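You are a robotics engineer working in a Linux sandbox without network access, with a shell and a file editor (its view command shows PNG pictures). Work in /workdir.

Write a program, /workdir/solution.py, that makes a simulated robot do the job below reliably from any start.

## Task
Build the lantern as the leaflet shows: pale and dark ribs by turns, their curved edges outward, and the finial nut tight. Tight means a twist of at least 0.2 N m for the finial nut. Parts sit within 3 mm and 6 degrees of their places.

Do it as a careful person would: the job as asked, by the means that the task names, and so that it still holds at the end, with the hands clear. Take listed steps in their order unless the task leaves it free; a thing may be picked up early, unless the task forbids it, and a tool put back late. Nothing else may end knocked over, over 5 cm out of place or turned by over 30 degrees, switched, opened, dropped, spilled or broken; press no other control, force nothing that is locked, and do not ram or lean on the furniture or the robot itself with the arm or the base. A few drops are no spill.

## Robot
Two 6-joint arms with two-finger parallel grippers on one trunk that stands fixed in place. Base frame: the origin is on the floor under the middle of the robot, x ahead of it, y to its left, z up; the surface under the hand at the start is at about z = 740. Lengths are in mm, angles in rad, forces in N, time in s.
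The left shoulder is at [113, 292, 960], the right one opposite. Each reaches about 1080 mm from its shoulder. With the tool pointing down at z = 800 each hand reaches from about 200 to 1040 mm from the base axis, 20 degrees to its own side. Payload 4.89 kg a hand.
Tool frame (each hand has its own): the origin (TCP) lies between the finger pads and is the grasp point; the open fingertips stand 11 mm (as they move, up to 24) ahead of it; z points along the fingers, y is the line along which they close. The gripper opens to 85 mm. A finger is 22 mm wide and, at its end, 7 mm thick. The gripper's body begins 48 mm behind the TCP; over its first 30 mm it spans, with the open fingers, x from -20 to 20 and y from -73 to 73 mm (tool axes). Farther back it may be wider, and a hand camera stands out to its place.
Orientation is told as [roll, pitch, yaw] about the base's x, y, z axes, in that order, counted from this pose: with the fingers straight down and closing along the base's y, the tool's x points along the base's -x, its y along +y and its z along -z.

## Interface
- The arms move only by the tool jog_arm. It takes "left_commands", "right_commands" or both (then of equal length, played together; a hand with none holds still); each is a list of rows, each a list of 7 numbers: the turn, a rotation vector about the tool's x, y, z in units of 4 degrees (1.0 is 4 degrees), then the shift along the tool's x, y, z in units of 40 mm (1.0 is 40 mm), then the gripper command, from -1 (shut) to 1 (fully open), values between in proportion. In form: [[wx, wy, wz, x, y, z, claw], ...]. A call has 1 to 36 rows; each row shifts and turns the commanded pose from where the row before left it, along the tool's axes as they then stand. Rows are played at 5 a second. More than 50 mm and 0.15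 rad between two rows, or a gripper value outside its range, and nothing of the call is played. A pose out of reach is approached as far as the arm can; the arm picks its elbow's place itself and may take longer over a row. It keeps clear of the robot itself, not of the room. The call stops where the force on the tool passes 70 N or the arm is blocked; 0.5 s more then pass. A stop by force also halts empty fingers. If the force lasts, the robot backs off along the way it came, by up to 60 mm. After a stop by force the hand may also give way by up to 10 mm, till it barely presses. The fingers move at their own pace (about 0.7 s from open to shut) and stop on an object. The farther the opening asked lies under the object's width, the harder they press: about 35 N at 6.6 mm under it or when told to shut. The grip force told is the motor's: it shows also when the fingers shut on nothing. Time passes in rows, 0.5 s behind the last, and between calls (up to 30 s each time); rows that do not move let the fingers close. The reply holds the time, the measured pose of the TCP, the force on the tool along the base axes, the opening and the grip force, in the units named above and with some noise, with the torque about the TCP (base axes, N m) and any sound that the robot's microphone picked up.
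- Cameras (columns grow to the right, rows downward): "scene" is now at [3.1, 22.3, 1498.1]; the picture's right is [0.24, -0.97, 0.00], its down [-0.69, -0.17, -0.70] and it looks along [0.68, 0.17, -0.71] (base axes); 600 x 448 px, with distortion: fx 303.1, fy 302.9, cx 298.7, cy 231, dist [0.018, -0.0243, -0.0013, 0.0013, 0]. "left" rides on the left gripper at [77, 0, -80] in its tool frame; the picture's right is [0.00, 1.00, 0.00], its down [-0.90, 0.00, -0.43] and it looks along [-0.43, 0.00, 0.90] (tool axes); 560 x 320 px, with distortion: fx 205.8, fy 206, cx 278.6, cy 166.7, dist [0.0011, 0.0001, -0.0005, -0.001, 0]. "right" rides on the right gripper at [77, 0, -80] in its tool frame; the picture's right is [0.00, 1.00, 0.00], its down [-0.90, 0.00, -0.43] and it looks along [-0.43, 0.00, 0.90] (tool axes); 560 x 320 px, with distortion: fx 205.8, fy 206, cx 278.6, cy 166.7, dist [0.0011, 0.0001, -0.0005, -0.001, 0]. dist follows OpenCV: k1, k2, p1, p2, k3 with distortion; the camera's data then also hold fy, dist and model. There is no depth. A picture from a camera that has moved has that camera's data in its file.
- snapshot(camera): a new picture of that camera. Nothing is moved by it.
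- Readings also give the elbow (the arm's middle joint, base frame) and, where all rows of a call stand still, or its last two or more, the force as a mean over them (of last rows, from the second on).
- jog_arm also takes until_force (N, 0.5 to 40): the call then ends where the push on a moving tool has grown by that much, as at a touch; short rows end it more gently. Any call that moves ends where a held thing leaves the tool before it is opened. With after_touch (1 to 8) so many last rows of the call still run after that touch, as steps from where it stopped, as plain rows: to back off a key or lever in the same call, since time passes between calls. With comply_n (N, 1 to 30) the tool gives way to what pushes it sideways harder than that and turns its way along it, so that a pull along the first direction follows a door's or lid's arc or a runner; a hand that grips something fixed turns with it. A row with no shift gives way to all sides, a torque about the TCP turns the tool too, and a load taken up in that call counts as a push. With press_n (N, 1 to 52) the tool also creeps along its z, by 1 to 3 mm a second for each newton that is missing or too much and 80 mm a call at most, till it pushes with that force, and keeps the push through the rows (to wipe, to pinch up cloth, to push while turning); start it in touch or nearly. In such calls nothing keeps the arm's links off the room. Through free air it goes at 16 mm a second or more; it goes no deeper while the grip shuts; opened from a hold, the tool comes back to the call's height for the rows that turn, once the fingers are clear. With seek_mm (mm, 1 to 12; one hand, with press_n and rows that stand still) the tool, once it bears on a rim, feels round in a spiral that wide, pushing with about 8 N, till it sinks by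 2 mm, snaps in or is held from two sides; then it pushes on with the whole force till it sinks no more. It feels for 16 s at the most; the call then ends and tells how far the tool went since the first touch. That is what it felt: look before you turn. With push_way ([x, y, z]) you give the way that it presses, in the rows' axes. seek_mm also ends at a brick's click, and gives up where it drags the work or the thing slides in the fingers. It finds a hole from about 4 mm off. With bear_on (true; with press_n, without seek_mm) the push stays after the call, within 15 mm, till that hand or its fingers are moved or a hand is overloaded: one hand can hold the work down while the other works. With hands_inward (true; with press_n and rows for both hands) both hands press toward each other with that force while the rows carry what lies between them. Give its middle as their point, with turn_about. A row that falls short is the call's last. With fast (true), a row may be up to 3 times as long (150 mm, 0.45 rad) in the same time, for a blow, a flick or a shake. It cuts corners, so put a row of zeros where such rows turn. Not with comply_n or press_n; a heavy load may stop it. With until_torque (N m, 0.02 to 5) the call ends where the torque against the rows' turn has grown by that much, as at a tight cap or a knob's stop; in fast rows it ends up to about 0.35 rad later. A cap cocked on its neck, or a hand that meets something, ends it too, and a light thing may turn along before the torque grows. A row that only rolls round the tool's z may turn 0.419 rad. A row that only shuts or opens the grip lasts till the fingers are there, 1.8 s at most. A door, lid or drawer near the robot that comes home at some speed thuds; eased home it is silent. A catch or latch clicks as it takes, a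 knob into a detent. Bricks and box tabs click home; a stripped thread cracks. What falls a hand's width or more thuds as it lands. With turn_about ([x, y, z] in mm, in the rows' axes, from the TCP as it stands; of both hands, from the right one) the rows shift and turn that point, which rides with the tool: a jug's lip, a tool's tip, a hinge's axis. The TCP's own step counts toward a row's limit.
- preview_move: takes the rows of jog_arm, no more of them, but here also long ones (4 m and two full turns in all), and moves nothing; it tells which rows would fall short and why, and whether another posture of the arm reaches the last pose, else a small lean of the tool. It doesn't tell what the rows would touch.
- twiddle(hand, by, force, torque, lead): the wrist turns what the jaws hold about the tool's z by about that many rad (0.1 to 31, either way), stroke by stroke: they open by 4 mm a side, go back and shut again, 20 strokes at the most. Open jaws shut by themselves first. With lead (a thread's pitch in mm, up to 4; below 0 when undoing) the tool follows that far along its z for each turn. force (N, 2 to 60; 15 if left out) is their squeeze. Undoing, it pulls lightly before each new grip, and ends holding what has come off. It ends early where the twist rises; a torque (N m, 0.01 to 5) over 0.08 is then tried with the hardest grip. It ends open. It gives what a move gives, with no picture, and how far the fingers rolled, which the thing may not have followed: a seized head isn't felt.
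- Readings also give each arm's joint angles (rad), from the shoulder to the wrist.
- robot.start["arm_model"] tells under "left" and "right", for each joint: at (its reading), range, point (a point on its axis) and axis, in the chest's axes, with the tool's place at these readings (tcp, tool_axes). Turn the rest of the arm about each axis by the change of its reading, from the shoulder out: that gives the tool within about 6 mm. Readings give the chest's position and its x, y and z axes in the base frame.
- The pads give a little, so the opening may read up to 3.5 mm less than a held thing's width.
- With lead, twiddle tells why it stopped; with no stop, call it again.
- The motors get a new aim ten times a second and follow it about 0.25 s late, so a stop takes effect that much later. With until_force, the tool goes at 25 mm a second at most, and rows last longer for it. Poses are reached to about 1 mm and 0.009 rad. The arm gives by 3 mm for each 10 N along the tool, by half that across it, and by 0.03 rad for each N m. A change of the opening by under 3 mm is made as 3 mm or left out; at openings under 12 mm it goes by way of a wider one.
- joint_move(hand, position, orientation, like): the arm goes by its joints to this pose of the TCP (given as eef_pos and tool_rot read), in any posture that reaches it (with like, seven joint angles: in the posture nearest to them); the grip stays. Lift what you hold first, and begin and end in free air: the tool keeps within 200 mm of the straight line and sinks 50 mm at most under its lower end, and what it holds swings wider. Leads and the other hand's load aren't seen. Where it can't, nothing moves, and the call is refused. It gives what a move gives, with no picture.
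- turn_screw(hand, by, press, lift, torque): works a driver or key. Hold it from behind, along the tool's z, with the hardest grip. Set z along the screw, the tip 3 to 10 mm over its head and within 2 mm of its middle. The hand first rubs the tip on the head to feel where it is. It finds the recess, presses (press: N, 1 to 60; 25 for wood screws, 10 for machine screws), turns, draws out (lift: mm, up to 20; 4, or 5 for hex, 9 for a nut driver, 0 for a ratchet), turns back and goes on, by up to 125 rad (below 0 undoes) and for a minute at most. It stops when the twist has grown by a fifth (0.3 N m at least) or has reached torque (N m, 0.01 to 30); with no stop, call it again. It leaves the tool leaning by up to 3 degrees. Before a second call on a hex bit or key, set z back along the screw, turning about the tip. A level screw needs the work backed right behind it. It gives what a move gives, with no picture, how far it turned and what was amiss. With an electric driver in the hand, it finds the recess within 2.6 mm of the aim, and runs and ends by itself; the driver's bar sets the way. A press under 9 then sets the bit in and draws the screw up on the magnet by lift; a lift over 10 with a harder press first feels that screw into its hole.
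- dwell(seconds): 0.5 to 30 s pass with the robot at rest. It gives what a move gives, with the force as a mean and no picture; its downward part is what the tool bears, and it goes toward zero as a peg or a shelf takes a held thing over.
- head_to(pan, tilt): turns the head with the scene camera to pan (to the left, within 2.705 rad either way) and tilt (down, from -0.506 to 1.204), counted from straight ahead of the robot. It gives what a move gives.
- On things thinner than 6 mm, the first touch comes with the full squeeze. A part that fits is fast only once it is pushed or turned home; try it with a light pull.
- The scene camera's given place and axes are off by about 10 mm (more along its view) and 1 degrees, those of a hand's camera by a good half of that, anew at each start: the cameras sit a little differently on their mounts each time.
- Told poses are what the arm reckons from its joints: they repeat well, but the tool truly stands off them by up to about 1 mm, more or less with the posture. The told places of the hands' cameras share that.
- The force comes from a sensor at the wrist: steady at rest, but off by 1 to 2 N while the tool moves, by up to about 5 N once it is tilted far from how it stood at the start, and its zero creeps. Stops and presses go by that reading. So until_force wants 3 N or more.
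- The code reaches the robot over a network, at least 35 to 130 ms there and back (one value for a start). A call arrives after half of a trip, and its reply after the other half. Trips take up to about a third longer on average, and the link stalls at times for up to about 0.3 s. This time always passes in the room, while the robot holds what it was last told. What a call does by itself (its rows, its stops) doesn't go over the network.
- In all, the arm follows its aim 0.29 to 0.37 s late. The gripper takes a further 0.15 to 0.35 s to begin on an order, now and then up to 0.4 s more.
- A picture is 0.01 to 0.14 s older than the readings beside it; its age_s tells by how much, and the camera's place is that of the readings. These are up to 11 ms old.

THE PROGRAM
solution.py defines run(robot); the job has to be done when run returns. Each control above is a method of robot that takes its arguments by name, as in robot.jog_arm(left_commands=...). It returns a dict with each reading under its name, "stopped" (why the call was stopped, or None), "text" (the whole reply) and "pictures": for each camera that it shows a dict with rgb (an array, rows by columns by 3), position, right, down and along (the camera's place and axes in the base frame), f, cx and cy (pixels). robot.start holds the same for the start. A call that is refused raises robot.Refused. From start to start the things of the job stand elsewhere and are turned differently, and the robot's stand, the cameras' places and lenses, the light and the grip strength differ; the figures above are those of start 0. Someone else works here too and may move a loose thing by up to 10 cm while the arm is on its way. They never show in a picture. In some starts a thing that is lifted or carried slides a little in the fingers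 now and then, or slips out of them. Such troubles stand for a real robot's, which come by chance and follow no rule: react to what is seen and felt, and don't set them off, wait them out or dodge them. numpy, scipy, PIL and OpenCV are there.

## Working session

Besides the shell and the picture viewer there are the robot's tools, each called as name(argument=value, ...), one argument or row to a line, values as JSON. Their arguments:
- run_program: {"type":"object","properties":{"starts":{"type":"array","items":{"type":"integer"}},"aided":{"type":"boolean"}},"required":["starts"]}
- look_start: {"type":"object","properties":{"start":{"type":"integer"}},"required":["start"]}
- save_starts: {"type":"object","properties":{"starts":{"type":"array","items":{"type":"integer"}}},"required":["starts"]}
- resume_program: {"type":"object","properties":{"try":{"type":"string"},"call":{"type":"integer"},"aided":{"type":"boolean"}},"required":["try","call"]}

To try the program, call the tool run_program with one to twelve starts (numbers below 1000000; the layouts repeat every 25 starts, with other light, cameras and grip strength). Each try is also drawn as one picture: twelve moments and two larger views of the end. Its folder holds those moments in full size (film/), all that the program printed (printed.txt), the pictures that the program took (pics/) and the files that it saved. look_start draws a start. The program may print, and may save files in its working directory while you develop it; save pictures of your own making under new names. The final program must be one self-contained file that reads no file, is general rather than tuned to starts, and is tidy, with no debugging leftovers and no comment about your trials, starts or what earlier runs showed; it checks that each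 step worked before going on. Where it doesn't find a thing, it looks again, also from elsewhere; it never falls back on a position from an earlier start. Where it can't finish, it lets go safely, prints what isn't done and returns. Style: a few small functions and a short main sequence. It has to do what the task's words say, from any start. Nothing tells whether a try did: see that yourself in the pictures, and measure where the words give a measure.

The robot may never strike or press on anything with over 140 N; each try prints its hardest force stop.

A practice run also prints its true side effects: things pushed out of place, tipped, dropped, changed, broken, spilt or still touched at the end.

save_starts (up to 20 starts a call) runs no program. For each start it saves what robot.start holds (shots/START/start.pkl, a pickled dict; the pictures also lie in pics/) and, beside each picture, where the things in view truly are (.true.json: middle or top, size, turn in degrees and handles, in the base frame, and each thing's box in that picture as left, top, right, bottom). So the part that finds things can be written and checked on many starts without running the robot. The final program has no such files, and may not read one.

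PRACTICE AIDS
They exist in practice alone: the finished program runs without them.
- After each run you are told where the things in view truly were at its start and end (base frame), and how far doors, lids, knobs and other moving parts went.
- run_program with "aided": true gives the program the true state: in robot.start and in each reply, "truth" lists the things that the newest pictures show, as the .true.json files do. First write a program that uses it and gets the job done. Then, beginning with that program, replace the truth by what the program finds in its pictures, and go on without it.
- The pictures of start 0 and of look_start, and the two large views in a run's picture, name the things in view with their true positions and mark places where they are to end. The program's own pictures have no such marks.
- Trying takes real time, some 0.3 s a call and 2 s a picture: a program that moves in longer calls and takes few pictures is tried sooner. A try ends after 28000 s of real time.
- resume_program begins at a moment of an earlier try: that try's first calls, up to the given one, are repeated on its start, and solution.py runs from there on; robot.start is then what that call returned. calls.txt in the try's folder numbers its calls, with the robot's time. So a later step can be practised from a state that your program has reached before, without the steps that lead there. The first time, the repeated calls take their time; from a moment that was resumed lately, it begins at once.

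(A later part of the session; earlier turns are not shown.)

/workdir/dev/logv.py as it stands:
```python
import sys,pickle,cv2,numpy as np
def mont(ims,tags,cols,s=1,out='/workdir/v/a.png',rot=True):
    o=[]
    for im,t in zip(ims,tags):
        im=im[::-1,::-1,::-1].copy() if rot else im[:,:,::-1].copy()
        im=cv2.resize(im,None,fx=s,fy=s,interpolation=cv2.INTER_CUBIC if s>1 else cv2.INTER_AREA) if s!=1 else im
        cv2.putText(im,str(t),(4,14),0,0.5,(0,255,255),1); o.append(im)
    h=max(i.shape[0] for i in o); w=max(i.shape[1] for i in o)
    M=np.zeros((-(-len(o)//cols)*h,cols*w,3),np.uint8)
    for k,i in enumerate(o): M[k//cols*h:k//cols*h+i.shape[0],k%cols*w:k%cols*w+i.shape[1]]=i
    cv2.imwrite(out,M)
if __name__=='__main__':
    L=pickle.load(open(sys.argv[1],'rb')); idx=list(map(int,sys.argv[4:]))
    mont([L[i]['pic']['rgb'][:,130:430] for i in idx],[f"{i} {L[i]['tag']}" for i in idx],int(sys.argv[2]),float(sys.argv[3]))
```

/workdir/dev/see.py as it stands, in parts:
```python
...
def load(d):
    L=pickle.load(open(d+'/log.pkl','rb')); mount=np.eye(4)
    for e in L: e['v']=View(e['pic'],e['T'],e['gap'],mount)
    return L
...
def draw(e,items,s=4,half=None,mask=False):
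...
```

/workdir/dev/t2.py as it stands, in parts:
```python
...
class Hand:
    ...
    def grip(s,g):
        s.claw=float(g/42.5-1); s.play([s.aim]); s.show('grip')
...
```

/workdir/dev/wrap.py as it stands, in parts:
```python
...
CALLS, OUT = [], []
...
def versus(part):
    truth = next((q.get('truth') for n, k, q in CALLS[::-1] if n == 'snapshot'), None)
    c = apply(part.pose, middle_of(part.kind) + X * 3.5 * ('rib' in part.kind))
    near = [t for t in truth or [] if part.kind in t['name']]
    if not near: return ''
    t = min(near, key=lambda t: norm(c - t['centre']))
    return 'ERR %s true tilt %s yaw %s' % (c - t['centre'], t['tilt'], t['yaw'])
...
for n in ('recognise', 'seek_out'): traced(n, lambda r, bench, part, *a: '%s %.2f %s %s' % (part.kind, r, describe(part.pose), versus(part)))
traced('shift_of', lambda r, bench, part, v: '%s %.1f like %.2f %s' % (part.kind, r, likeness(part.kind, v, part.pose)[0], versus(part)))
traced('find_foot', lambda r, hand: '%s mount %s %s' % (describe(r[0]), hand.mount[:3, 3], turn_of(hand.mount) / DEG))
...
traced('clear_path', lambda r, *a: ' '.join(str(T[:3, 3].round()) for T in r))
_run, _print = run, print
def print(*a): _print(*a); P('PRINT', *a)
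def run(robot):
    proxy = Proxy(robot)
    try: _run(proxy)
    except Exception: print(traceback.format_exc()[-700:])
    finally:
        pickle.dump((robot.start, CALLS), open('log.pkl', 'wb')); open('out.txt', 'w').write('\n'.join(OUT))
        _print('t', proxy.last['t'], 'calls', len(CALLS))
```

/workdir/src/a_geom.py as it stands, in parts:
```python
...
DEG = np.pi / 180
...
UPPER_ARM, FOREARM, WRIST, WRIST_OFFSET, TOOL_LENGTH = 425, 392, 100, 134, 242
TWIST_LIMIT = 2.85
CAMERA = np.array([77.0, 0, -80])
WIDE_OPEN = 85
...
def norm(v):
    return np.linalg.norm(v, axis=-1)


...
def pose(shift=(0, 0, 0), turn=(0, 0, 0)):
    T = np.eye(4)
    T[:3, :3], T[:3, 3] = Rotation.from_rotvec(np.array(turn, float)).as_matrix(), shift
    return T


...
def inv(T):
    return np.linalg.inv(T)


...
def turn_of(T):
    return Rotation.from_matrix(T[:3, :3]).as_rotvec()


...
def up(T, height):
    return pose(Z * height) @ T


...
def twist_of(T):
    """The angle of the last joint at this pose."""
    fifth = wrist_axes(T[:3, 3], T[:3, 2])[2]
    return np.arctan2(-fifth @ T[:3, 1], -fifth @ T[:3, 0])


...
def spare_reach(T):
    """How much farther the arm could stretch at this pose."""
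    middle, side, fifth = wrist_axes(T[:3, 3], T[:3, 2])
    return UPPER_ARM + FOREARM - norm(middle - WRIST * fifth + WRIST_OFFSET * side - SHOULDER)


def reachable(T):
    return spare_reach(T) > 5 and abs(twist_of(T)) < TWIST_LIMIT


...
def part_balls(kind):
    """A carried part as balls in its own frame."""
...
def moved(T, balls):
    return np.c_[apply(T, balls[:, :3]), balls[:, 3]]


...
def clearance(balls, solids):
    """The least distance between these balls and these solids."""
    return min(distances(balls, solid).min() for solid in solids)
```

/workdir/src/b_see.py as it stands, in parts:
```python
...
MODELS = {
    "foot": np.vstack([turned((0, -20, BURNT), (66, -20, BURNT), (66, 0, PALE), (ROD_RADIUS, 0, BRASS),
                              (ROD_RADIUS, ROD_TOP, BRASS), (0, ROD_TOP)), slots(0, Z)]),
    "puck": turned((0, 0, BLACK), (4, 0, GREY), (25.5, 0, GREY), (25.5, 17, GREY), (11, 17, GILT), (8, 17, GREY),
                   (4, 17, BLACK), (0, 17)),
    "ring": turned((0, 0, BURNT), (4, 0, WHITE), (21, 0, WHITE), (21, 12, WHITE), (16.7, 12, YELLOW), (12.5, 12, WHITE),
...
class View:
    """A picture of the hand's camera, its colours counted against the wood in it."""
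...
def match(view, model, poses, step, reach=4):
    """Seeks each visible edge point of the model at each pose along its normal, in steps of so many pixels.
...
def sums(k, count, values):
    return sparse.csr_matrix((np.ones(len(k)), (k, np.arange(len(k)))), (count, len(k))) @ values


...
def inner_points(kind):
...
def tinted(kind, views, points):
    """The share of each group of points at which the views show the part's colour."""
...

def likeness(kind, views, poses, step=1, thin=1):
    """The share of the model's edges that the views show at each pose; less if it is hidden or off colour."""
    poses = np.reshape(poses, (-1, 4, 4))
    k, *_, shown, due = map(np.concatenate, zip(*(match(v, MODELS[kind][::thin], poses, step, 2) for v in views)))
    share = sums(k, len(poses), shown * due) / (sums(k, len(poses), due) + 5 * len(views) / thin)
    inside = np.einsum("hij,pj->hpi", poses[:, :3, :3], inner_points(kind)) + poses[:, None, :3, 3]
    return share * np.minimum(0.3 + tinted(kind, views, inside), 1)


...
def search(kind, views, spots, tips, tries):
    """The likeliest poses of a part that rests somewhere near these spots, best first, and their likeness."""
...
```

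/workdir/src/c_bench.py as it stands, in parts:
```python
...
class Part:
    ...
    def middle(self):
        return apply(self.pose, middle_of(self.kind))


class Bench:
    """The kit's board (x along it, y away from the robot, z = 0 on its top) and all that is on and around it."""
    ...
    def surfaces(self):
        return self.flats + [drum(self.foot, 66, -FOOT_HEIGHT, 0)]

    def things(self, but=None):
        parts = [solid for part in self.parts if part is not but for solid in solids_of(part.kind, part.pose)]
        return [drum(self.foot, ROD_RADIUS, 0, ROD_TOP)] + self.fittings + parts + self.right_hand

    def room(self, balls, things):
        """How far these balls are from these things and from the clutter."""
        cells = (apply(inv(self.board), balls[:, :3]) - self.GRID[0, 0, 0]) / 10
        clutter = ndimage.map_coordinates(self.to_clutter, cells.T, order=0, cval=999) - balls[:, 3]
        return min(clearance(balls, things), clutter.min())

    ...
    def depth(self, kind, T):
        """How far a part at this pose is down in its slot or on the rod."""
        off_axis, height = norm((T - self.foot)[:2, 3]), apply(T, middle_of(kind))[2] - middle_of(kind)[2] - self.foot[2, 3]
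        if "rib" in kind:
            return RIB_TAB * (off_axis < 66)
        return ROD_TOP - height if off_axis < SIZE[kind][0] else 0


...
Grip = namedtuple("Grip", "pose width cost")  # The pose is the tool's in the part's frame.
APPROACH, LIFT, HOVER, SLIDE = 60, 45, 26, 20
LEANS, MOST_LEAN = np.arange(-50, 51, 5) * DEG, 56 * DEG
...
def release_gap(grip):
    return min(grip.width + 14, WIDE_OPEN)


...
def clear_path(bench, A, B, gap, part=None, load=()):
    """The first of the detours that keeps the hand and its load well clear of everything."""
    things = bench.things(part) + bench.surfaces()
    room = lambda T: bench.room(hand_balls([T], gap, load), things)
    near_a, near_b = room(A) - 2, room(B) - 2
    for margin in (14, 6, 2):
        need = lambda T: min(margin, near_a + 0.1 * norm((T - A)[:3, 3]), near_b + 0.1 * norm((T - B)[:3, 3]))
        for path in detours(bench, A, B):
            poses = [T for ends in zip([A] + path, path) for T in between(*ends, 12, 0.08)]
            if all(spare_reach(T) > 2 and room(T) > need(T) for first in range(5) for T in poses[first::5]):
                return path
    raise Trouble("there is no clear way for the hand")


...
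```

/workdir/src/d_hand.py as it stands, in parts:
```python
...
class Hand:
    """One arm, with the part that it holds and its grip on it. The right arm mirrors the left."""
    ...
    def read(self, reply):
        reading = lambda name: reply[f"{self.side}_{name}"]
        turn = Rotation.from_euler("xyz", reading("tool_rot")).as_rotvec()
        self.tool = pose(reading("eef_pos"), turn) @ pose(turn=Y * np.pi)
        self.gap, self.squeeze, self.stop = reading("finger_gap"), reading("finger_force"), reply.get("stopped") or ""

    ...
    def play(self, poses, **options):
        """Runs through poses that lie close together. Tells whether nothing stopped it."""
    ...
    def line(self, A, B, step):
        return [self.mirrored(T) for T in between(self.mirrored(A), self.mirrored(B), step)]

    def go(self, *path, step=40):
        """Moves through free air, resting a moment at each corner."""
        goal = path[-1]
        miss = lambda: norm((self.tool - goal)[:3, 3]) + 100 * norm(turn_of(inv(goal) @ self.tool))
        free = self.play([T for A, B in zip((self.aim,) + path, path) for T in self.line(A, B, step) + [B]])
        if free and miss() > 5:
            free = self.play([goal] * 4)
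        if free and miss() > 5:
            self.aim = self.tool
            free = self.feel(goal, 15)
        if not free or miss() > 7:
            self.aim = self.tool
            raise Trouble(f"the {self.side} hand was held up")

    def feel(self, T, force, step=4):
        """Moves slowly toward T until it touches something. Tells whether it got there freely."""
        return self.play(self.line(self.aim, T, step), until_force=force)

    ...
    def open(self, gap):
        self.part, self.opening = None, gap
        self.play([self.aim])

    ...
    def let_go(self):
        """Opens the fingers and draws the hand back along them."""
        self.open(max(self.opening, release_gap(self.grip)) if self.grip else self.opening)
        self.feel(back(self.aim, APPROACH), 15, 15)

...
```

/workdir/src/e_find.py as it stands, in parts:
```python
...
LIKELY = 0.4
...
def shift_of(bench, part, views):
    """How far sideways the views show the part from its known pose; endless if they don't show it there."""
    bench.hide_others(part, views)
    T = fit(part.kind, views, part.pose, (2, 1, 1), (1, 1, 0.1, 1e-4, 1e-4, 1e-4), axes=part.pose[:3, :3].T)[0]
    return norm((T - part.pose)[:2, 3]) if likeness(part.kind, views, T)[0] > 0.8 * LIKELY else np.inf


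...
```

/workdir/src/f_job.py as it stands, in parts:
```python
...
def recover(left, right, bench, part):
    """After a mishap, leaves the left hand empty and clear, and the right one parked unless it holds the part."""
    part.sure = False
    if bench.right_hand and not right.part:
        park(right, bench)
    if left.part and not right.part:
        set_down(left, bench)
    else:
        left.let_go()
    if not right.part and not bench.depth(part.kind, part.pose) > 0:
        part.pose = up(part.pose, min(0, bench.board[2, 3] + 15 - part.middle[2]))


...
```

View /workdir/runs/015_start300/film.png

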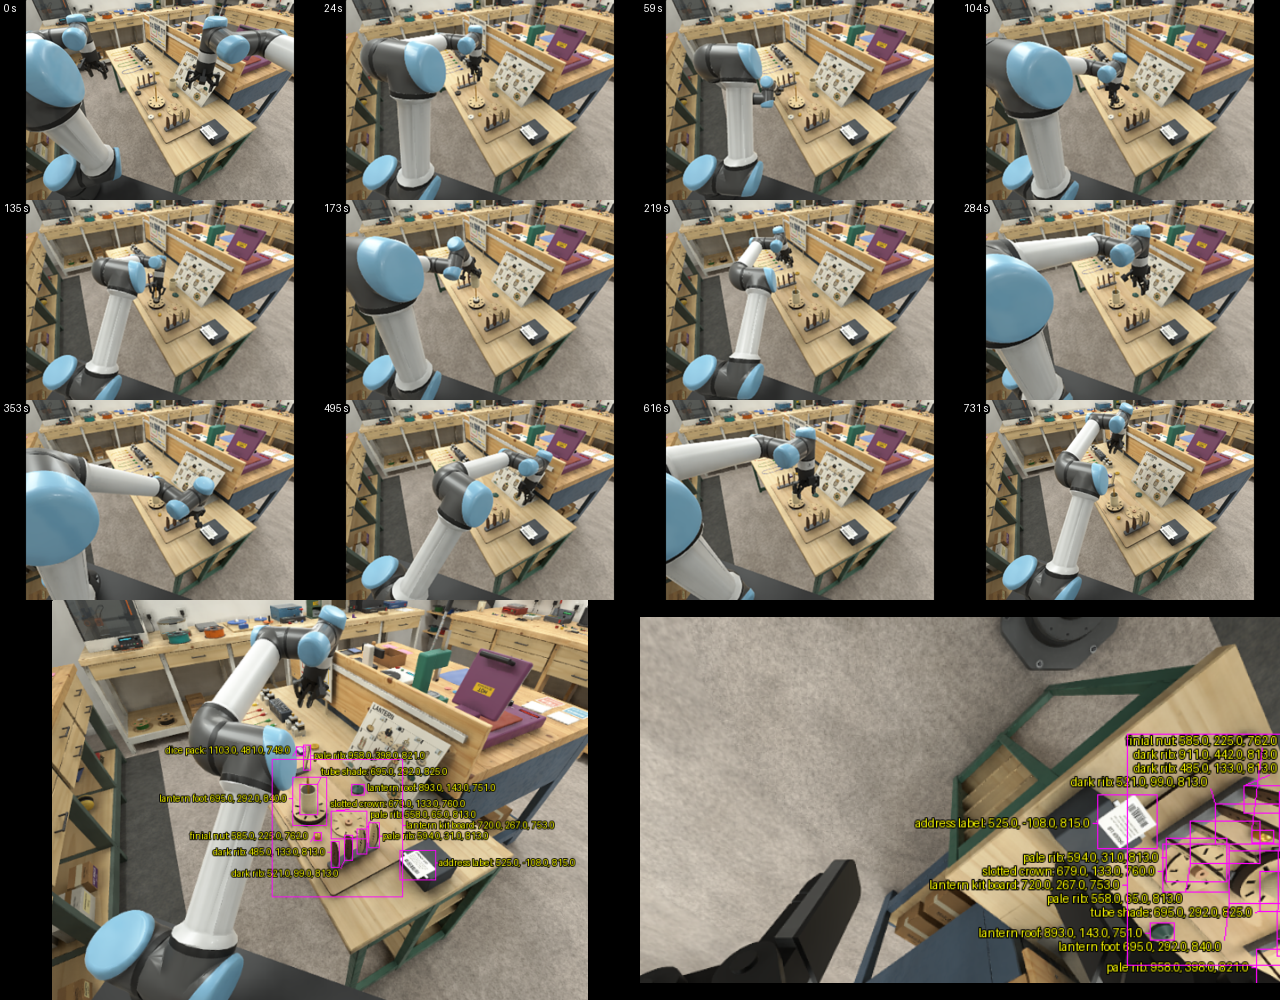

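```bash
cd /workdir; cat dev/see.py; grep -n -e "PRINT" -e "take " -e "stopped" runs/015_start300/out.txt | sed -n 12,40p | cut -c1-190; echo; sed -n '/mount pale/,$p' runs/015_start308/out.txt | grep -v -e snap -e clear_path | cut -c1-170 | head -90
```

```text
import pickle,sys,glob,time
sys.path.insert(0,'/workdir/dev')
import os
for f in sorted(glob.glob('/workdir/src/[a-z]_*.py')): exec(compile(open(f).read(),f,'exec'))
from logv import mont
np.set_printoptions(suppress=True,precision=2,linewidth=170)
SETS=sorted(glob.glob('/workdir/runs/01[12]_start*'),key=lambda s:s[-3:])
def load(d):
    L=pickle.load(open(d+'/log.pkl','rb')); mount=np.eye(4)
    for e in L: e['v']=View(e['pic'],e['T'],e['gap'],mount)
    return L
def true(L,name,last=False):
    for e in (L[::-1] if last else L):
        for t in e['truth'] or []:
            if name in t['name']: return t
def draw(e,items,s=4,half=None,mask=False):
    v=e['v']; im=cv2.resize(e['pic']['rgb'],None,fx=s,fy=s,interpolation=cv2.INTER_CUBIC); c=None
    if mask: im[cv2.resize(v.free,None,fx=s,fy=s,interpolation=0)==0,0]=120
    for kind,P in items:
        k,p,n,off,w,sh,due=match(v,MODELS[kind],P[None],1,2)
        uv=(v.project(apply(P,p))+.5)*s-.5
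        for q,a,d in zip(uv,sh,due): cv2.circle(im,tuple(np.rint(q*8).astype(int)),8 if s>2 else 4,(0,255,0) if a>.5 else (255,0,0) if d>.4 else (0,0,255),-1,cv2.LINE_AA,3)
        if c is None: c=(v.project(apply(P,middle_of(kind)))*s).astype(int)
    if half:
        im=cv2.getRectSubPix(im,(2*half,2*half),tuple(map(float,c)))
    return im
def calibrated(d):
    L=load(d); t=true(L,'foot'); F=pose([*t['centre'][:2],776],Z*t['yaw']*DEG)
    F=calibrate([e['v'] for e in L if e['tag']=='calib'],F)
    for e in L: e['v'].ignore()
    return L,F

def from_truth(kind,t,views):
    c=np.array(t['centre']); starts=[pose(c,heading(a)*t['tilt']*DEG)@pose(-middle_of(kind),Z*(t['yaw']+y)*DEG) for a in np.arange(12)*np.pi/6 for y in ((0,15,30) if kind=='crown' else (0,))]
    P=fit(kind,views,starts); sc=likeness(kind,views,P); return P[np.argmax(sc)],sc.max()
def tilt(P): return np.arccos(np.clip(P[2,2],-1,1))/DEG
331:take pale rib
337:PRINT The pale rib: it isn't where it was seen.
356:take pale rib
362:PRINT The pale rib: it isn't where it was seen.
378:take pale rib
384:PRINT The pale rib: it isn't where it was seen.
402:take pale rib
408:PRINT The pale rib: it isn't where it was seen.
426:PRINT The pale rib: there is no way to grip it.
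506:PRINT The pale rib: it is not to be seen.
559:PRINT The pale rib: it is not to be seen.
666:PRINT The pale rib: it is not to be seen.
732:take pale rib
743:    #343 t=706 jog_ l 25  [885.8 378.8 948.8] F [-0.1  0.2 -0.4] gap 0.0 heard: thud|stopped in row 10 (left hand): the held thing left the tool; the commanded pose is now the meas
744:PRINT The pale rib: it slipped out of the fingers.
766:take pale rib
772:PRINT The pale rib: it isn't where it was seen.
773:PRINT Stopped: the pale rib doesn't get to its place. Not mounted: pale rib, pale rib, pale rib, pale rib, dark rib, dark rib, dark rib, dark rib, crown, roof, nut.

mount pale rib
  plan_seating (0.0s) lean 10 width 6 open 26 at [980.2 464.6 873.4] tilt 170.0 x -135
take pale rib
    #97 t=201 jog_ l 12  [971.4 457.9 932.2] F [-0.4 -0.2 -1. ] gap 26.1 
    #98 t=202 jog_ l 1  [971.3 457.6 932.4] F [-0.3 -0.5 -0.9] gap 26.1 
  shift_of (0.0s) pale rib 0.7 like 0.38 ERR [ 0.6  1.1 -0.5] true tilt 0 yaw 45.0
    #100 t=205 jog_ l 8 {'until_force': 8} [979.8 464.6 873.5] F [ 0.2 -0.1 -0.5] gap 26.1 
    #101 t=207 jog_ l 1  [979.7 464.6 873.1] F [-0.1  0.1  0. ] gap 6.0 
    #102 t=209 jog_ l 4 {'until_force': 20} [979.7 465.  918.3] F [ 0.  -0.4 -2.1] gap 6.0 
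put
    #103 t=212 jog_ l 12  [773.1 361.7 924.5] F [ 0.1 -0.1 -0.7] gap 6.0 
lower
    #104 t=214 jog_ l 6 {'until_force': 6} [774.1 361.8 901.6] F [-0.1 -0.9 -0.6] gap 6.0 
    #105 t=216 jog_ l 6 {'until_force': 6} [774.  361.4 883.2] F [-0.6 -0.2 -0.4] gap 6.0 stopped in row 6 (left hand): the force on the tool changed by as much as was as
    #106 t=218 jog_ l 1  [774.  361.4 883.2] F [-0.9  0.  -0.8] gap 20.1 
    #107 t=221 jog_ l 5 {'until_force': 15} [763.4 361.9 942.1] F [-0.1 -0.5 -0.6] gap 20.1 
find pale rib
    #108 t=224 jog_ l 11  [772.  372.3 988.1] F [-0.9 -0.9 -0.9] gap 20.1 
    #110 t=229 jog_ l 21  [772.6 350.5 988.1] F [-0.3 -0.2 -1. ] gap 20.1 
  recognise (0.0s) pale rib 0.73 [778.7 361.  760.8] tilt 0.0 x -0 ERR [ 0.2 -0.  -0.2] true tilt 0 yaw 0.0
  follow_foot (0.0s) [729.  361.  775.5] -134.83
mount pale rib
  plan_seating (0.0s) lean 0 width 6 open 26 at [876.8 573.4 871.9] tilt 180.0 x -135
take pale rib
    #112 t=231 jog_ l 8  [877.3 573.9 931.3] F [ 0.1 -1.2 -1.6] gap 20.1 
    #113 t=233 jog_ l 1  [877.4 573.7 931.4] F [ 0.3 -1.2 -1.6] gap 26.1 
  shift_of (0.0s) pale rib 0.6 like 0.30 ERR [ 0.3  0.9 -0.5] true tilt 0 yaw 45.0
    #115 t=236 jog_ l 8 {'until_force': 8} [877.6 573.6 871.3] F [-0.1 -1.3 -0.7] gap 26.1 
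    #116 t=237 jog_ l 1  [877.6 573.6 871.4] F [-0.3 -1.5 -0.8] gap 6.0 
    #117 t=240 jog_ l 4 {'until_force': 20} [877.3 573.7 916.7] F [ 0.8 -0.2 -1. ] gap 6.0 
put
    #118 t=244 jog_ l 13  [728.6 411.9 921.6] F [-0.7 -0.8 -0.7] gap 6.0 
lower
    #119 t=246 jog_ l 6 {'until_force': 6} [729.3 412.  899.5] F [-0.4 -0.1 -0.8] gap 6.0 
    #120 t=247 jog_ l 6 {'until_force': 6} [729.2 412.1 898.1] F [ 0.3 -1.6 -1. ] gap 6.0 stopped in row 3 (left hand): the force on the tool changed by as much as was as
    #121 t=265 jog_ l 3 {'press_n': 8} [727.5 411.6 885.3] F [2.8 1.2 6.8] gap 6.0 the left tool went since the first touch: [-1.4, -0.6, -0.4]
    #122 t=267 jog_ l 1  [727.5 411.5 885.3] F [ 0.5 -0.7 -0.7] gap 20.1 
    #123 t=270 jog_ l 5 {'until_force': 15} [725.7 411.2 941.6] F [ 0.6 -0.2 -1.5] gap 20.1 
find pale rib
    #124 t=273 jog_ l 11  [738.1 406.  988.7] F [ 0.  -0.3 -1.1] gap 20.1 
    #125 t=274 jog_ l 4  [738.  406.  988.6] F [ 0.1 -0.3 -1.4] gap 20.1 
    #126 t=275 jog_ l 2 {'until_force': 15} [739.3 405.3 992.9] F [-0.1 -1.  -1.6] gap 20.1 
    #128 t=280 jog_ l 20  [718.  404.8 992.7] F [-0.2 -0.1 -1.4] gap 20.1 
  recognise (0.1s) pale rib 0.73 [729.4 411.5 761.1] tilt 0.0 x 90 ERR [0.4 0.  0.1] true tilt 0 yaw 90.0
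  follow_foot (0.0s) [729.  361.1 775.5] -135.62
mount pale rib
  plan_seating (0.0s) lean 0 width 6 open 26 at [623.5 106.1 871.9] tilt 180.0 x -135
take pale rib
    #130 t=283 jog_ l 9  [624.8 106.1 931.6] F [ 0.  -0.3 -1.3] gap 20.1 
    #131 t=284 jog_ l 1  [624.8 106.  931.6] F [ 0.  -0.4 -1.2] gap 26.1 
  shift_of (0.0s) pale rib inf like 0.26 ERR [ 1.  -0.4 -0.5] true tilt 0 yaw -135.0
PRINT The pale rib: it isn't where it was seen.
recover pale rib
    #133 t=285 jog_ l 1  [624.8 106.  931.6] F [ 0.1 -0.4 -1.2] gap 26.1 
    #134 t=288 jog_ l 4 {'until_force': 15} [624.6 106.  991.3] F [-0.5 -1.  -0.4] gap 26.1 
find pale rib
    #135 t=290 jog_ l 5  [613.9  99.6 930.6] F [ 0.5 -0.3 -0.4] gap 26.1 
    #137 t=296 jog_ l 24  [655.9  52.3 929.4] F [ 0.9 -0.7 -0.5] gap 26.1 
  recognise (0.0s) pale rib 0.24 [623.5 106.1 702.5] tilt 0.0 x -135 ERR [  1.   -0.4 -48.5] true tilt 0 yaw -135.0
  seek_out (1.3s) pale rib 0.36 [592.2  15.  755.8] tilt 89.9 x 48 ERR [-72.2 -45.7 -60.6] true tilt 0 yaw -135.0
    #139 t=302 jog_ l 20  [ 798.1  472.2 1060.5] F [-0.1 -1.6 -1.1] gap 26.1 
    #141 t=306 jog_ l 15  [ 883.3  490.7 1060.1] F [-1.  -0.9 -0.6] gap 26.1 
    #143 t=308 jog_ l 7  [ 806.4  284.5 1059.6] F [-0.3 -1.7 -0.6] gap 26.1 
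    #145 t=310 jog_ l 7  [ 601.6  205.9 1060.2] F [ 0.8 -0.3 -0.1] gap 26.1 
    #147 t=314 jog_ l 16  [ 618.7  291.1 1060.1] F [-1.2 -0.6 -0.5] gap 26.1 
  shift_of (0.1s) dark rib 0.9 like 0.61 ERR [-0.2  0.6 -0.5] true tilt 0 yaw 45.0
  shift_of (0.1s) dark rib 0.3 like 0.61 ERR [ 0.2  0.4 -0.5] true tilt 0 yaw 45.0
  shift_of (0.0s) dark rib 0.7 like 0.53 ERR [ 0.7 -0.6 -0.5] true tilt 0 yaw -135.0
  shift_of (0.0s) dark rib 0.2 like 0.59 ERR [ 1.1  0.1 -0.5] true tilt 0 yaw -135.0
  shift_of (0.0s) pale rib 1.0 like 0.57 ERR [ 1.6 -0.1 -0.5] true tilt 0 yaw -135.0
  shift_of (0.0s) pale rib inf like 0.13 ERR [-72.2 -45.7 -60.6] true tilt 0 yaw -135.0
  seek_out (5.7s) pale rib 0.42 [692.3 151.7 769. ] tilt 91.9 x 177 ERR [111.6  95.5 -49.6] true tilt 0 yaw -135.0
  shift_of (0.0s) crown 0.2 like 0.79 ERR [ 0.5  0.8 -0.2] true tilt 8 yaw -47.0
  shift_of (0.0s) roof 0.3 like 0.84 ERR [0.9 0.6 0.8] true tilt 0 yaw 91.0
  shift_of (0.0s) nut 0.3 like 0.65 ERR [ 1.2  0.5 -0.9] true tilt 0 yaw -101.0
    #149 t=322 jog_ l 6  [744.5 205.6 932.2] F [-0.1 -0.6 -1. ] gap 26.1 
    #151 t=326 jog_ l 16  [701.7 252.6 931.4] F [-0.8 -0.4 -0.8] gap 26.1 
  recognise (0.1s) pale rib 0.34 [692.3 151.7 769. ] tilt 91.9 x 177 ERR [111.6  95.5 -49.6] true tilt 0 yaw -135.0
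  seek_out (1.2s) pale rib 0.52 [807.2 160.6 883.8] tilt 152.3 x 39 ERR [203.   33.1  15.5] true tilt 0 yaw -135.0
    #153 t=331 jog_ l 14  [760.4 134.6 993.4] F [-0.9 -0.4 -0.8] gap 26.1 
    #155 t=335 jog_ l 16  [ 822.2  149.7 1041.9] F [-0.2 -1.6 -0.6] gap 26.1 
  recognise (0.0s) pale rib 0.21 [807.2 160.6 883.8] tilt 152.3 x 39 ERR [203.   33.1  15.5] true tilt 0 yaw -135.0
  seek_out (1.4s) pale rib 0.48 [805.  140.9 852.7] tilt 151.5 x -140 ERR [202.3  12.8 -14.9] true tilt 0 yaw -135.0
    #157 t=344 jog_ l 32  [826.3 239.  974.7] F [-1.2 -1.7 -0.8] gap 26.1 
    #159 t=347 jog_ l 9  [795.7 172.5 962.9] F [-1.4 -1.2 -1.2] gap 26.1 
  recognise (0.0s) pale rib 0.26 [805.  140.9 852.7] tilt 151.5 x -140 ERR [202.3  12.8 -14.9] true tilt 0 yaw -135.0
  seek_out (1.7s) pale rib 0.43 [848.9 123.4 853.1] tilt 155.6 x -158 ERR [229.   -7.3 -16. ] true tilt 0 yaw -135.0
    #161 t=352 jog_ l 13  [734.1  97.4 973.3] F [-1.   0.1 -0.2] gap 26.1 
    #163 t=354 jog_ l 8  [750.2  37.1 974. ] F [-0.6 -0.1 -0.7] gap 26.1 
  recognise (0.1s) pale rib 0.22 [848.9 123.4 853.1] tilt 155.6 x -158 ERR [229.   -7.3 -16. ] true tilt 0 yaw -135.0
```

```bash
cd /workdir; cat >> dev/see.py <<'E'

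class Run:
    """Views of a run with dev/wrap.py: r[n] is the view of call n."""
    def __init__(s,name):
        d=glob.glob('/workdir/runs/*'+name)[-1] if not os.path.isdir(name) else name
        L=pickle.load(open(d+'/log.pkl','rb')); s.start,s.calls=L[:2]; s.extra=L[2] if len(L)>2 else {}
        s.mount=s.extra.get('mount')
        if s.mount is None:
            import re
            m=re.search(r'mount \[(.*?)\] \[(.*?)\]',open(d+'/out.txt').read()); s.mount=pose(np.array(m[1].split(),float),np.array(m[2].split(),float)*DEG)
        s.snaps=[i+1 for i,c in enumerate(s.calls) if c[0]=='snapshot']; s.cache={}
    def entry(s,n):
        if n not in s.cache:
            side=s.calls[n-1][1]['camera']
            pic=dict(s.calls[n-1][2]['pictures'][side]); pic['rgb']=cv2.imdecode(pic['rgb'],1)
            r=next(q for _,_,q in s.calls[:n][::-1] if isinstance(q,dict) and 't' in q)
            T=pose(r[side+'_eef_pos'],Rotation.from_euler('xyz',r[side+'_tool_rot']).as_rotvec())@pose(turn=Y*np.pi)
            s.cache[n]=dict(pic=pic,T=T,gap=r[side+'_finger_gap'],truth=s.calls[n-1][2].get('truth'),v=View(pic,T,r[side+'_finger_gap'],s.mount))
        return s.cache[n]
    def __getitem__(s,n): return s.entry(n)['v']
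def P6(p,tilt=0,x=0): return pose(p,Z*x*DEG)
E
cat dev/logv.py | head -30; cd dev; cat > q1.py <<'E'
exec(open('see.py').read())
r=Run('015_start300')
T=pose([982.8,396.6,749.6],Z*45*DEG)
ims=[draw(r.entry(n),[('pale rib',T)],2) for n in (94,98,100,108)]
r2=Run('015_start308'); T2=pose([623.5,106.1,750.5],Z*-135*DEG)
ims+=[draw(r2.entry(n),[('pale rib',T2)],2) for n in (132,138)]
mont(ims,2)
E
python3 q1.py
```

```text
import sys,pickle,cv2,numpy as np
def mont(ims,tags,cols,s=1,out='/workdir/v/a.png',rot=True):
    o=[]
    for im,t in zip(ims,tags):
        im=im[::-1,::-1,::-1].copy() if rot else im[:,:,::-1].copy()
        im=cv2.resize(im,None,fx=s,fy=s,interpolation=cv2.INTER_CUBIC if s>1 else cv2.INTER_AREA) if s!=1 else im
        cv2.putText(im,str(t),(4,14),0,0.5,(0,255,255),1); o.append(im)
    h=max(i.shape[0] for i in o); w=max(i.shape[1] for i in o)
    M=np.zeros((-(-len(o)//cols)*h,cols*w,3),np.uint8)
    for k,i in enumerate(o): M[k//cols*h:k//cols*h+i.shape[0],k%cols*w:k%cols*w+i.shape[1]]=i
    cv2.imwrite(out,M)
if __name__=='__main__':
    L=pickle.load(open(sys.argv[1],'rb')); idx=list(map(int,sys.argv[4:]))
    mont([L[i]['pic']['rgb'][:,130:430] for i in idx],[f"{i} {L[i]['tag']}" for i in idx],int(sys.argv[2]),float(sys.argv[3]))Traceback (most recent call last):
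  File "/workdir/dev/q1.py", line 7, in <module>
    mont(ims,2)
    ~~~~^^^^^^^
TypeError: mont() missing 1 required positional argument: 'cols'
```

```bash
cd /workdir/dev; sed -i 's/mont(ims,2)/mont(ims,"abcdef",2,0.7)/' q1.py; python3 q1.py
```

```text
(no output)
```

View /workdir/v/a.png

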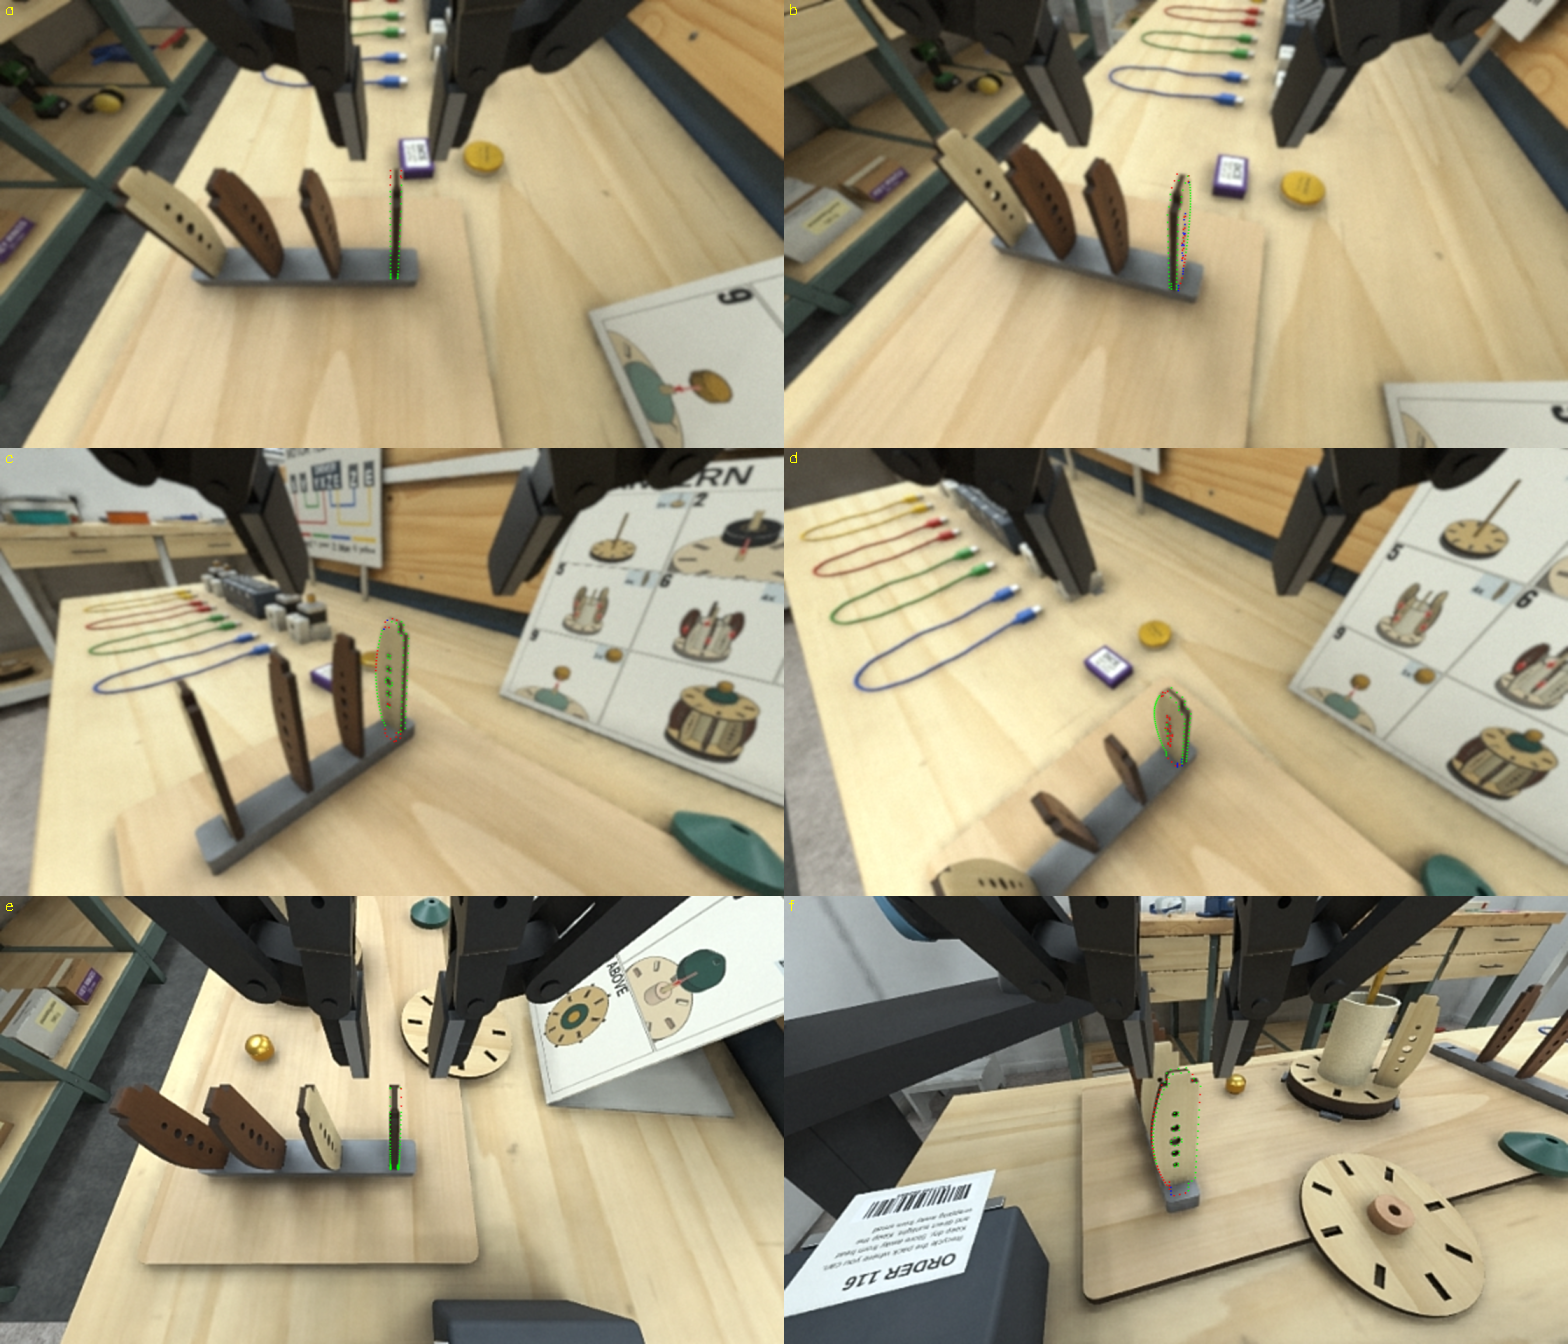

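```bash
cd /workdir; grep -n -B2 -A3 "#124 " runs/015_start308/out.txt | cut -c1-150; grep -c "'until_force': 15" runs/015_start30*/out.txt; python3 - <<'E'
import pickle,numpy as np
s,C=pickle.load(open('runs/015_start308/log.pkl','rb'))
for i in (122,123,124,125):
    n,k,q=C[i]; print(i+1,np.round(np.array(k['left_commands'])[[0,-2,-1]],2).tolist(),q['left_eef_pos'],q['left_tool_rot'],q['left_joint angles'])
E
grep -h -B1 -A2 " l 4  \[" runs/015_start30*/out.txt | grep -v snap | cut -c1-120 | head -30
```

```text
229-find pale rib
230-  clear_path (0.0s) [739. 405. 992.]
231:    #124 t=273 jog_ l 11  [738.1 406.  988.7] F [ 0.  -0.3 -1.1] gap 20.1 
232-    #125 t=274 jog_ l 4  [738.  406.  988.6] F [ 0.1 -0.3 -1.4] gap 20.1 
233-    #126 t=275 jog_ l 2 {'until_force': 15} [739.3 405.3 992.9] F [-0.1 -1.  -1.6] gap 20.1 
234-    #127 snap
runs/015_start300/out.txt:18
runs/015_start308/out.txt:18
123 [[0.0, 0.0, -0.0, -0.0, -0.0, -0.3, -0.53], [-0.0, 0.0, 0.0, 0.0, 0.0, -0.3, -0.53], [-0.0, 0.0, 0.0, 0.0, 0.0, -0.3, -0.53]] [725.7, 411.2, 941.6] [-0.002, -0.005, 1.574] [-0.187, 0.469, 0.0, 1.511, 1.983, 1.576, 1.386]
124 [[-0.29, -0.17, -1.5, 0.01, -0.03, -0.12, -0.53], [-0.04, -0.33, -1.49, 0.01, -0.0, -0.12, -0.53], [0.0, -0.0, 0.0, 0.0, 0.0, 0.0, -0.53]] [738.1, 406.0, 988.7] [0.014, -0.23, 2.616] [-0.133, 0.579, 0.0, 1.176, 1.564, 1.7, 2.498]
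125 [[0.0, -0.0, 0.0, 0.0, 0.0, 0.0, -0.53], [0.0, -0.0, 0.0, 0.0, 0.0, 0.0, -0.53], [0.0, -0.0, 0.0, 0.0, 0.0, 0.0, -0.53]] [738.0, 406.0, 988.6] [0.014, -0.23, 2.615] [-0.133, 0.579, 0.0, 1.176, 1.564, 1.7, 2.498]
126 [[0.1, 0.02, -0.02, 0.0, 0.0, -0.05, -0.53], [0.1, 0.02, -0.02, 0.0, 0.0, -0.05, -0.53], [0.1, 0.02, -0.02, 0.0, 0.0, -0.05, -0.53]] [739.3, 405.3, 992.9] [0.002, -0.232, 2.618] [-0.127, 0.578, 0.0, 1.169, 1.56, 1.71, 2.505]
  clear_path (0.0s) [977. 386. 930.]
    #97 t=209 jog_ l 4  [975.8 385.1 928.9] F [-0.5  0.2 -0.3] gap 73.7 
  clear_path (0.0s) [863. 397. 941.]
--
    #163 t=338 jog_ l 16  [410.3 143.9 844.6] F [ 0.3  0.2 -0.3] gap 73.7 left hand out of reach, approached as far as t
    #164 t=340 jog_ l 4  [410.4 143.9 844.6] F [ 0.4  0.1 -0.6] gap 73.7 
    #165 t=348 jog_ l 36 {'until_force': 15} [490.8  51.7 915.5] F [-0.3 -0.1 -0.2] gap 73.7 
    #166 t=349 jog_ l 5 {'until_force': 15} [502.1  38.5 926.1] F [ 0.  -0.3 -0.5] gap 73.7 
--
    #184 t=382 jog_ l 9  [505.1  33.5 922.8] F [ 0.   0.  -0.5] gap 73.3 
    #185 t=384 jog_ l 4  [505.1  33.5 922.8] F [ 0.1  0.  -0.4] gap 73.3 
    #186 t=385 jog_ l 2 {'until_force': 15} [504.2  36.5 927.4] F [ 0.  -0.7 -0.3] gap 73.3 
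--
    #195 t=401 jog_ l 9  [506.7  32.6 923. ] F [-0.3 -0.1 -0.4] gap 73.3 
    #196 t=403 jog_ l 4  [506.7  32.6 923. ] F [-0.3 -0.1 -0.6] gap 73.3 
    #197 t=404 jog_ l 2 {'until_force': 15} [504.2  36.  926.2] F [ 0.2 -0.5 -0.3] gap 73.3 
--
    #124 t=273 jog_ l 11  [738.1 406.  988.7] F [ 0.  -0.3 -1.1] gap 20.1 
    #125 t=274 jog_ l 4  [738.  406.  988.6] F [ 0.1 -0.3 -1.4] gap 20.1 
    #126 t=275 jog_ l 2 {'until_force': 15} [739.3 405.3 992.9] F [-0.1 -1.  -1.6] gap 20.1 
--
  clear_path (0.0s) [819. 177. 929.]
    #284 t=614 jog_ l 4  [819.3 177.4 929.8] F [-0.7 -1.1 -0.5] gap 20.1 
  clear_path (0.0s) [758. 115. 929.]
--
    #350 t=746 jog_ l 9  [529.4  78.5 912.7] F [-0.8 -0.7 -1. ] gap 26.1 
    #351 t=748 jog_ l 4  [529.3  78.7 912.8] F [-0.6 -0.5 -1.2] gap 26.1 
    #352 t=750 jog_ l 6 {'until_force': 15} [519.   92.4 926. ] F [-1.  -1.5 -1.5] gap 26.1 
```

```bash
cd /workdir; python3 - <<'E'
import pickle,numpy as np
for d in ('300','308'):
    s,C=pickle.load(open('runs/015_start%s/log.pkl'%d,'rb'))
    for i,(n,k,q) in enumerate(C):
        if 'out of reach' in q['text'] or 'short' in q['text']:
            print(d,i+1,q['left_eef_pos'],q['left_tool_rot'],q['left_joint angles'],[l for l in q['text'].split('\n') if 'reach' in l or 'short' in l])
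print(s['arm_model']['left'])
E
grep -n -B6 -A4 "#163 " runs/015_start300/out.txt | cut -c1-200; grep -n preview dev/*.py | head
```

```text
300 162 [410.0, 143.9, 839.9] [-0.258, -0.93, -0.58] [-0.056, 0.695, 0.0, 2.784, 4.164, 0.843, -0.494] ["left hand out of reach, approached as far as the arm can: row 5 (row 5: the arm would meet the robot's body; short by 8.0 mm and 0.0 rad)"]
300 163 [410.3, 143.9, 844.6] [-0.257, -0.93, -0.58] [-0.056, 0.665, 0.0, 2.787, 4.136, 0.843, -0.496] ["left hand out of reach, approached as far as the arm can: row 1 (row 1: the arm would meet the robot's body; short by 23.0 mm and 0.0 rad)"]
300 183 [407.9, 141.0, 842.0] [-0.173, -0.934, -0.65] [-0.017, 0.686, 0.0, 2.784, 4.192, 0.895, -0.492] ["left hand out of reach, approached as far as the arm can: row 5 (row 5: the arm would meet the robot's body; short by 6.0 mm and 0.0 rad)"]
300 194 [407.3, 140.1, 843.7] [-0.17, -0.93, -0.646] [-0.007, 0.672, 0.0, 2.784, 4.184, 0.909, -0.478] ["left hand out of reach, approached as far as the arm can: row 5 (row 5: the arm would meet the robot's body; short by 5.0 mm and 0.0 rad)"]
308 349 [435.5, 187.5, 834.4] [-0.235, -0.901, -0.599] [-0.213, 0.604, 0.0, 2.786, 3.92, 0.777, -0.7] ["left hand out of reach, approached as far as the arm can: row 4 (row 4: the arm would meet the robot's body; short by 9.0 mm and 0.0 rad)"]
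{'at': [-0.55135, -0.25237, 0.00017, 2.14641, 1.89421, 1.5708, -0.55048], 'range': [[-2.96706, 2.96706], [-1.65806, 1.95477], [0.0, 0.0], [0.03491, 2.86234], [-1.15192, 4.76475], [-2.96706, 2.96706], [-3.05433, 3.05433]], 'point': [[60.0, 420.0, 0.0], [132.3, 302.4, 0.0], [132.3, 302.4, 0.0], [-26.7, 358.4, 411.5], [289.9, 553.1, 287.0], [356.4, 445.0, 287.0], [441.6, 497.3, 187.1]], 'axis': [[0.0, 0.0, -1.0], [-0.5238, 0.8518, 0.0], [0.0, 0.0, 0.0], [-0.5238, 0.8518, 0.0], [0.5238, -0.8518, 0.0], [0.8518, 0.5238, 0.0002], [-0.0002, -0.0001, 1.0]], 'slides': [False, False, False, False, False, False, False], 'tcp': [441.6, 497.4, 45.0], 'tool_axes': [[-1.0, -0.0007, -0.0002], [-0.0007, 1.0, 0.0001], [0.0002, 0.0001, -1.0]]}
337-PRINT The pale rib: it isn't where it was seen.
338-recover pale rib
339-    #161 t=334 jog_ l 1  [436.5 111.2 809.7] F [0.6 0.1 0.1] gap 73.7 
340-    #162 t=337 jog_ l 5 {'until_force': 15} [410.  143.9 839.9] F [ 0.9 -0.1 -0.6] gap 73.7 left hand out of reach, approached as far as the arm can: row 5 (row 5: the arm would meet the 
341-find pale rib
342-  clear_path (0.0s) [407. 149. 926.] [503.  38. 926.] [503.  38. 926.]
343:    #163 t=338 jog_ l 16  [410.3 143.9 844.6] F [ 0.3  0.2 -0.3] gap 73.7 left hand out of reach, approached as far as the arm can: row 1 (row 1: the arm would meet the 
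344-    #164 t=340 jog_ l 4  [410.4 143.9 844.6] F [ 0.4  0.1 -0.6] gap 73.7 
345-    #165 t=348 jog_ l 36 {'until_force': 15} [490.8  51.7 915.5] F [-0.3 -0.1 -0.2] gap 73.7 
346-    #166 t=349 jog_ l 5 {'until_force': 15} [502.1  38.5 926.1] F [ 0.  -0.3 -0.5] gap 73.7 
347-    #167 snap
dev/e3.py:21:    r=robot.preview_move(left_commands=[[0,0,0,-10,0,0,1]]); print(r)
```

```bash
cd /workdir; python3 - <<'E'
def sub(p,a,b):
    s=open(p).read(); assert s.count(a)==1,(p,a,s.count(a)); open(p,'w').write(s.replace(a,b))
sub('src/a_geom.py','''def reachable(T):
    return spare_reach(T) > 5 and abs(twist_of(T)) < TWIST_LIMIT''','''def reachable(T, margin=5):
    return margin < spare_reach(T) < FOLDED - margin and abs(twist_of(T)) < TWIST_LIMIT - margin / 100''')
sub('src/a_geom.py','TWIST_LIMIT = 2.85','TWIST_LIMIT, FOLDED = 2.9, 600')
sub('src/c_bench.py','if all(spare_reach(T) > 2 and room(T)','if all(reachable(T, 2) and room(T)')
sub('src/b_see.py','''def likeness(kind, views, poses, step=1, thin=1):
    """The share of the model's edges that the views show at each pose; less if it is hidden or off colour."""
    poses = np.reshape(poses, (-1, 4, 4))
    k, *_, shown, due = map(np.concatenate, zip(*(match(v, MODELS[kind][::thin], poses, step, 2) for v in views)))
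    share = sums(k, len(poses), shown * due) / (sums(k, len(poses), due) + 5 * len(views) / thin)
    inside = np.einsum("hij,pj->hpi", poses[:, :3, :3], inner_points(kind)) + poses[:, None, :3, 3]
    return share * np.minimum(0.3 + tinted(kind, views, inside), 1)
''','''def edge_share(model, views, poses, step=1, doubt=5):
    """The share of the model's edges that the views show at each pose; less if few of them are in sight."""
    k, *_, shown, due = map(np.concatenate, zip(*(match(view, model, poses, step, 2) for view in views)))
    return sums(k, len(poses), shown * due) / (sums(k, len(poses), due) + doubt * len(views))


def likeness(kind, views, poses, step=1, thin=1):
    """How well the views show the part at each pose, by its edges and its colour."""
    poses = np.reshape(poses, (-1, 4, 4))
    inside = np.einsum("hij,pj->hpi", poses[:, :3, :3], inner_points(kind)) + poses[:, None, :3, 3]
    return edge_share(MODELS[kind][::thin], views, poses, step, 5 / thin) * np.minimum(0.3 + tinted(kind, views, inside), 1)
''')
sub('src/e_find.py','''axes=part.pose[:3, :3].T)[0]
    return norm((T - part.pose)[:2, 3]) if likeness(part.kind, views, T)[0] > 0.8 * LIKELY else np.inf''','''axes=part.pose[:3, :3].T)
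    return norm((T[0] - part.pose)[:2, 3]) if edge_share(MODELS[part.kind], views, T)[0] > 0.8 * LIKELY else np.inf''')
sub('src/d_hand.py','''        miss = lambda: norm((self.tool - goal)[:3, 3]) + 100 * norm(turn_of(inv(goal) @ self.tool))
        free = self.play([T for A, B in zip((self.aim,) + path, path) for T in self.line(A, B, step) + [B]])
        if free and miss() > 5:
            free = self.play([goal] * 4)
        if free and miss() > 5:
            self.aim = self.tool
            free = self.feel(goal, 15)
        if not free or miss() > 7:
''','''        miss = lambda: max(norm((self.tool - goal)[:3, 3]), 100 * norm(turn_of(inv(goal) @ self.tool)))
        free = self.play([T for A, B in zip((self.aim,) + path, path) for T in self.line(A, B, step) + [B]])
        if free and miss() > 2.3:
            free = self.play([goal] * 3)
        if free and 2.3 < miss() < 20:
            self.aim = self.tool
            free = self.feel(goal, 15)
        if not free or miss() > 5:
''')
sub('src/d_hand.py','self.open(max(self.opening, release_gap(self.grip)) if self.grip else self.opening)','self.open(self.opening or min(self.gap + RELEASE, WIDE_OPEN))')
sub('src/c_bench.py','min(grip.width + 14, WIDE_OPEN)','min(grip.width + RELEASE, WIDE_OPEN)')
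sub('src/c_bench.py','APPROACH, LIFT, HOVER, SLIDE = 60, 45, 26, 20','APPROACH, LIFT, HOVER, SLIDE, RELEASE = 60, 45, 26, 20, 14')
sub('src/f_job.py','''    if not right.part and not bench.depth(part.kind, part.pose) > 0:
        part.pose = up(part.pose, min(0, bench.board[2, 3] + 15 - part.middle[2]))
''','''    while clearance(moved(part.pose, part_balls(part.kind)), bench.things(part) + bench.surfaces()) > 3:
        part.pose = up(part.pose, -3)
''')
sub('dev/wrap.py',"pickle.dump((robot.start, CALLS),","pickle.dump((robot.start, CALLS, EXTRA),")
sub('dev/wrap.py',"_run, _print = run, print",'''EXTRA = {'state': {}}
_init, _look = Bench.__init__, Hand.look
def init(s, board): _init(s, board); EXTRA['bench'] = s
def look(s):
    v = _look(s); b = EXTRA.get('bench')
    if s.side == 'left': EXTRA['mount'] = s.mount
    if b: EXTRA['state'][len(CALLS)] = dict(board=b.board, foot=b.foot, parts=[dict(p.__dict__) for p in b.parts], right=b.right_hand, grip=s.part and tuple(s.grip))
    return v
Bench.__init__, Hand.look = init, look
_run, _print = run, print''')
sub('dev/wrap.py',"    finally:\n","    finally:\n        if 'bench' in EXTRA: EXTRA['clutter'] = EXTRA.pop('bench').to_clutter.astype(np.float16)\n")
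sub('dev/wrap.py',"'%s %.1f like %.2f %s' % (part.kind, r, likeness(part.kind, v, part.pose)[0], versus(part))","'%s %.1f edges %.2f %s' % (part.kind, r, edge_share(MODELS[part.kind], v, part.pose[None])[0], versus(part))")
E
dev/build.sh dev/wrap.py
```

```text
1447 solution.py
```

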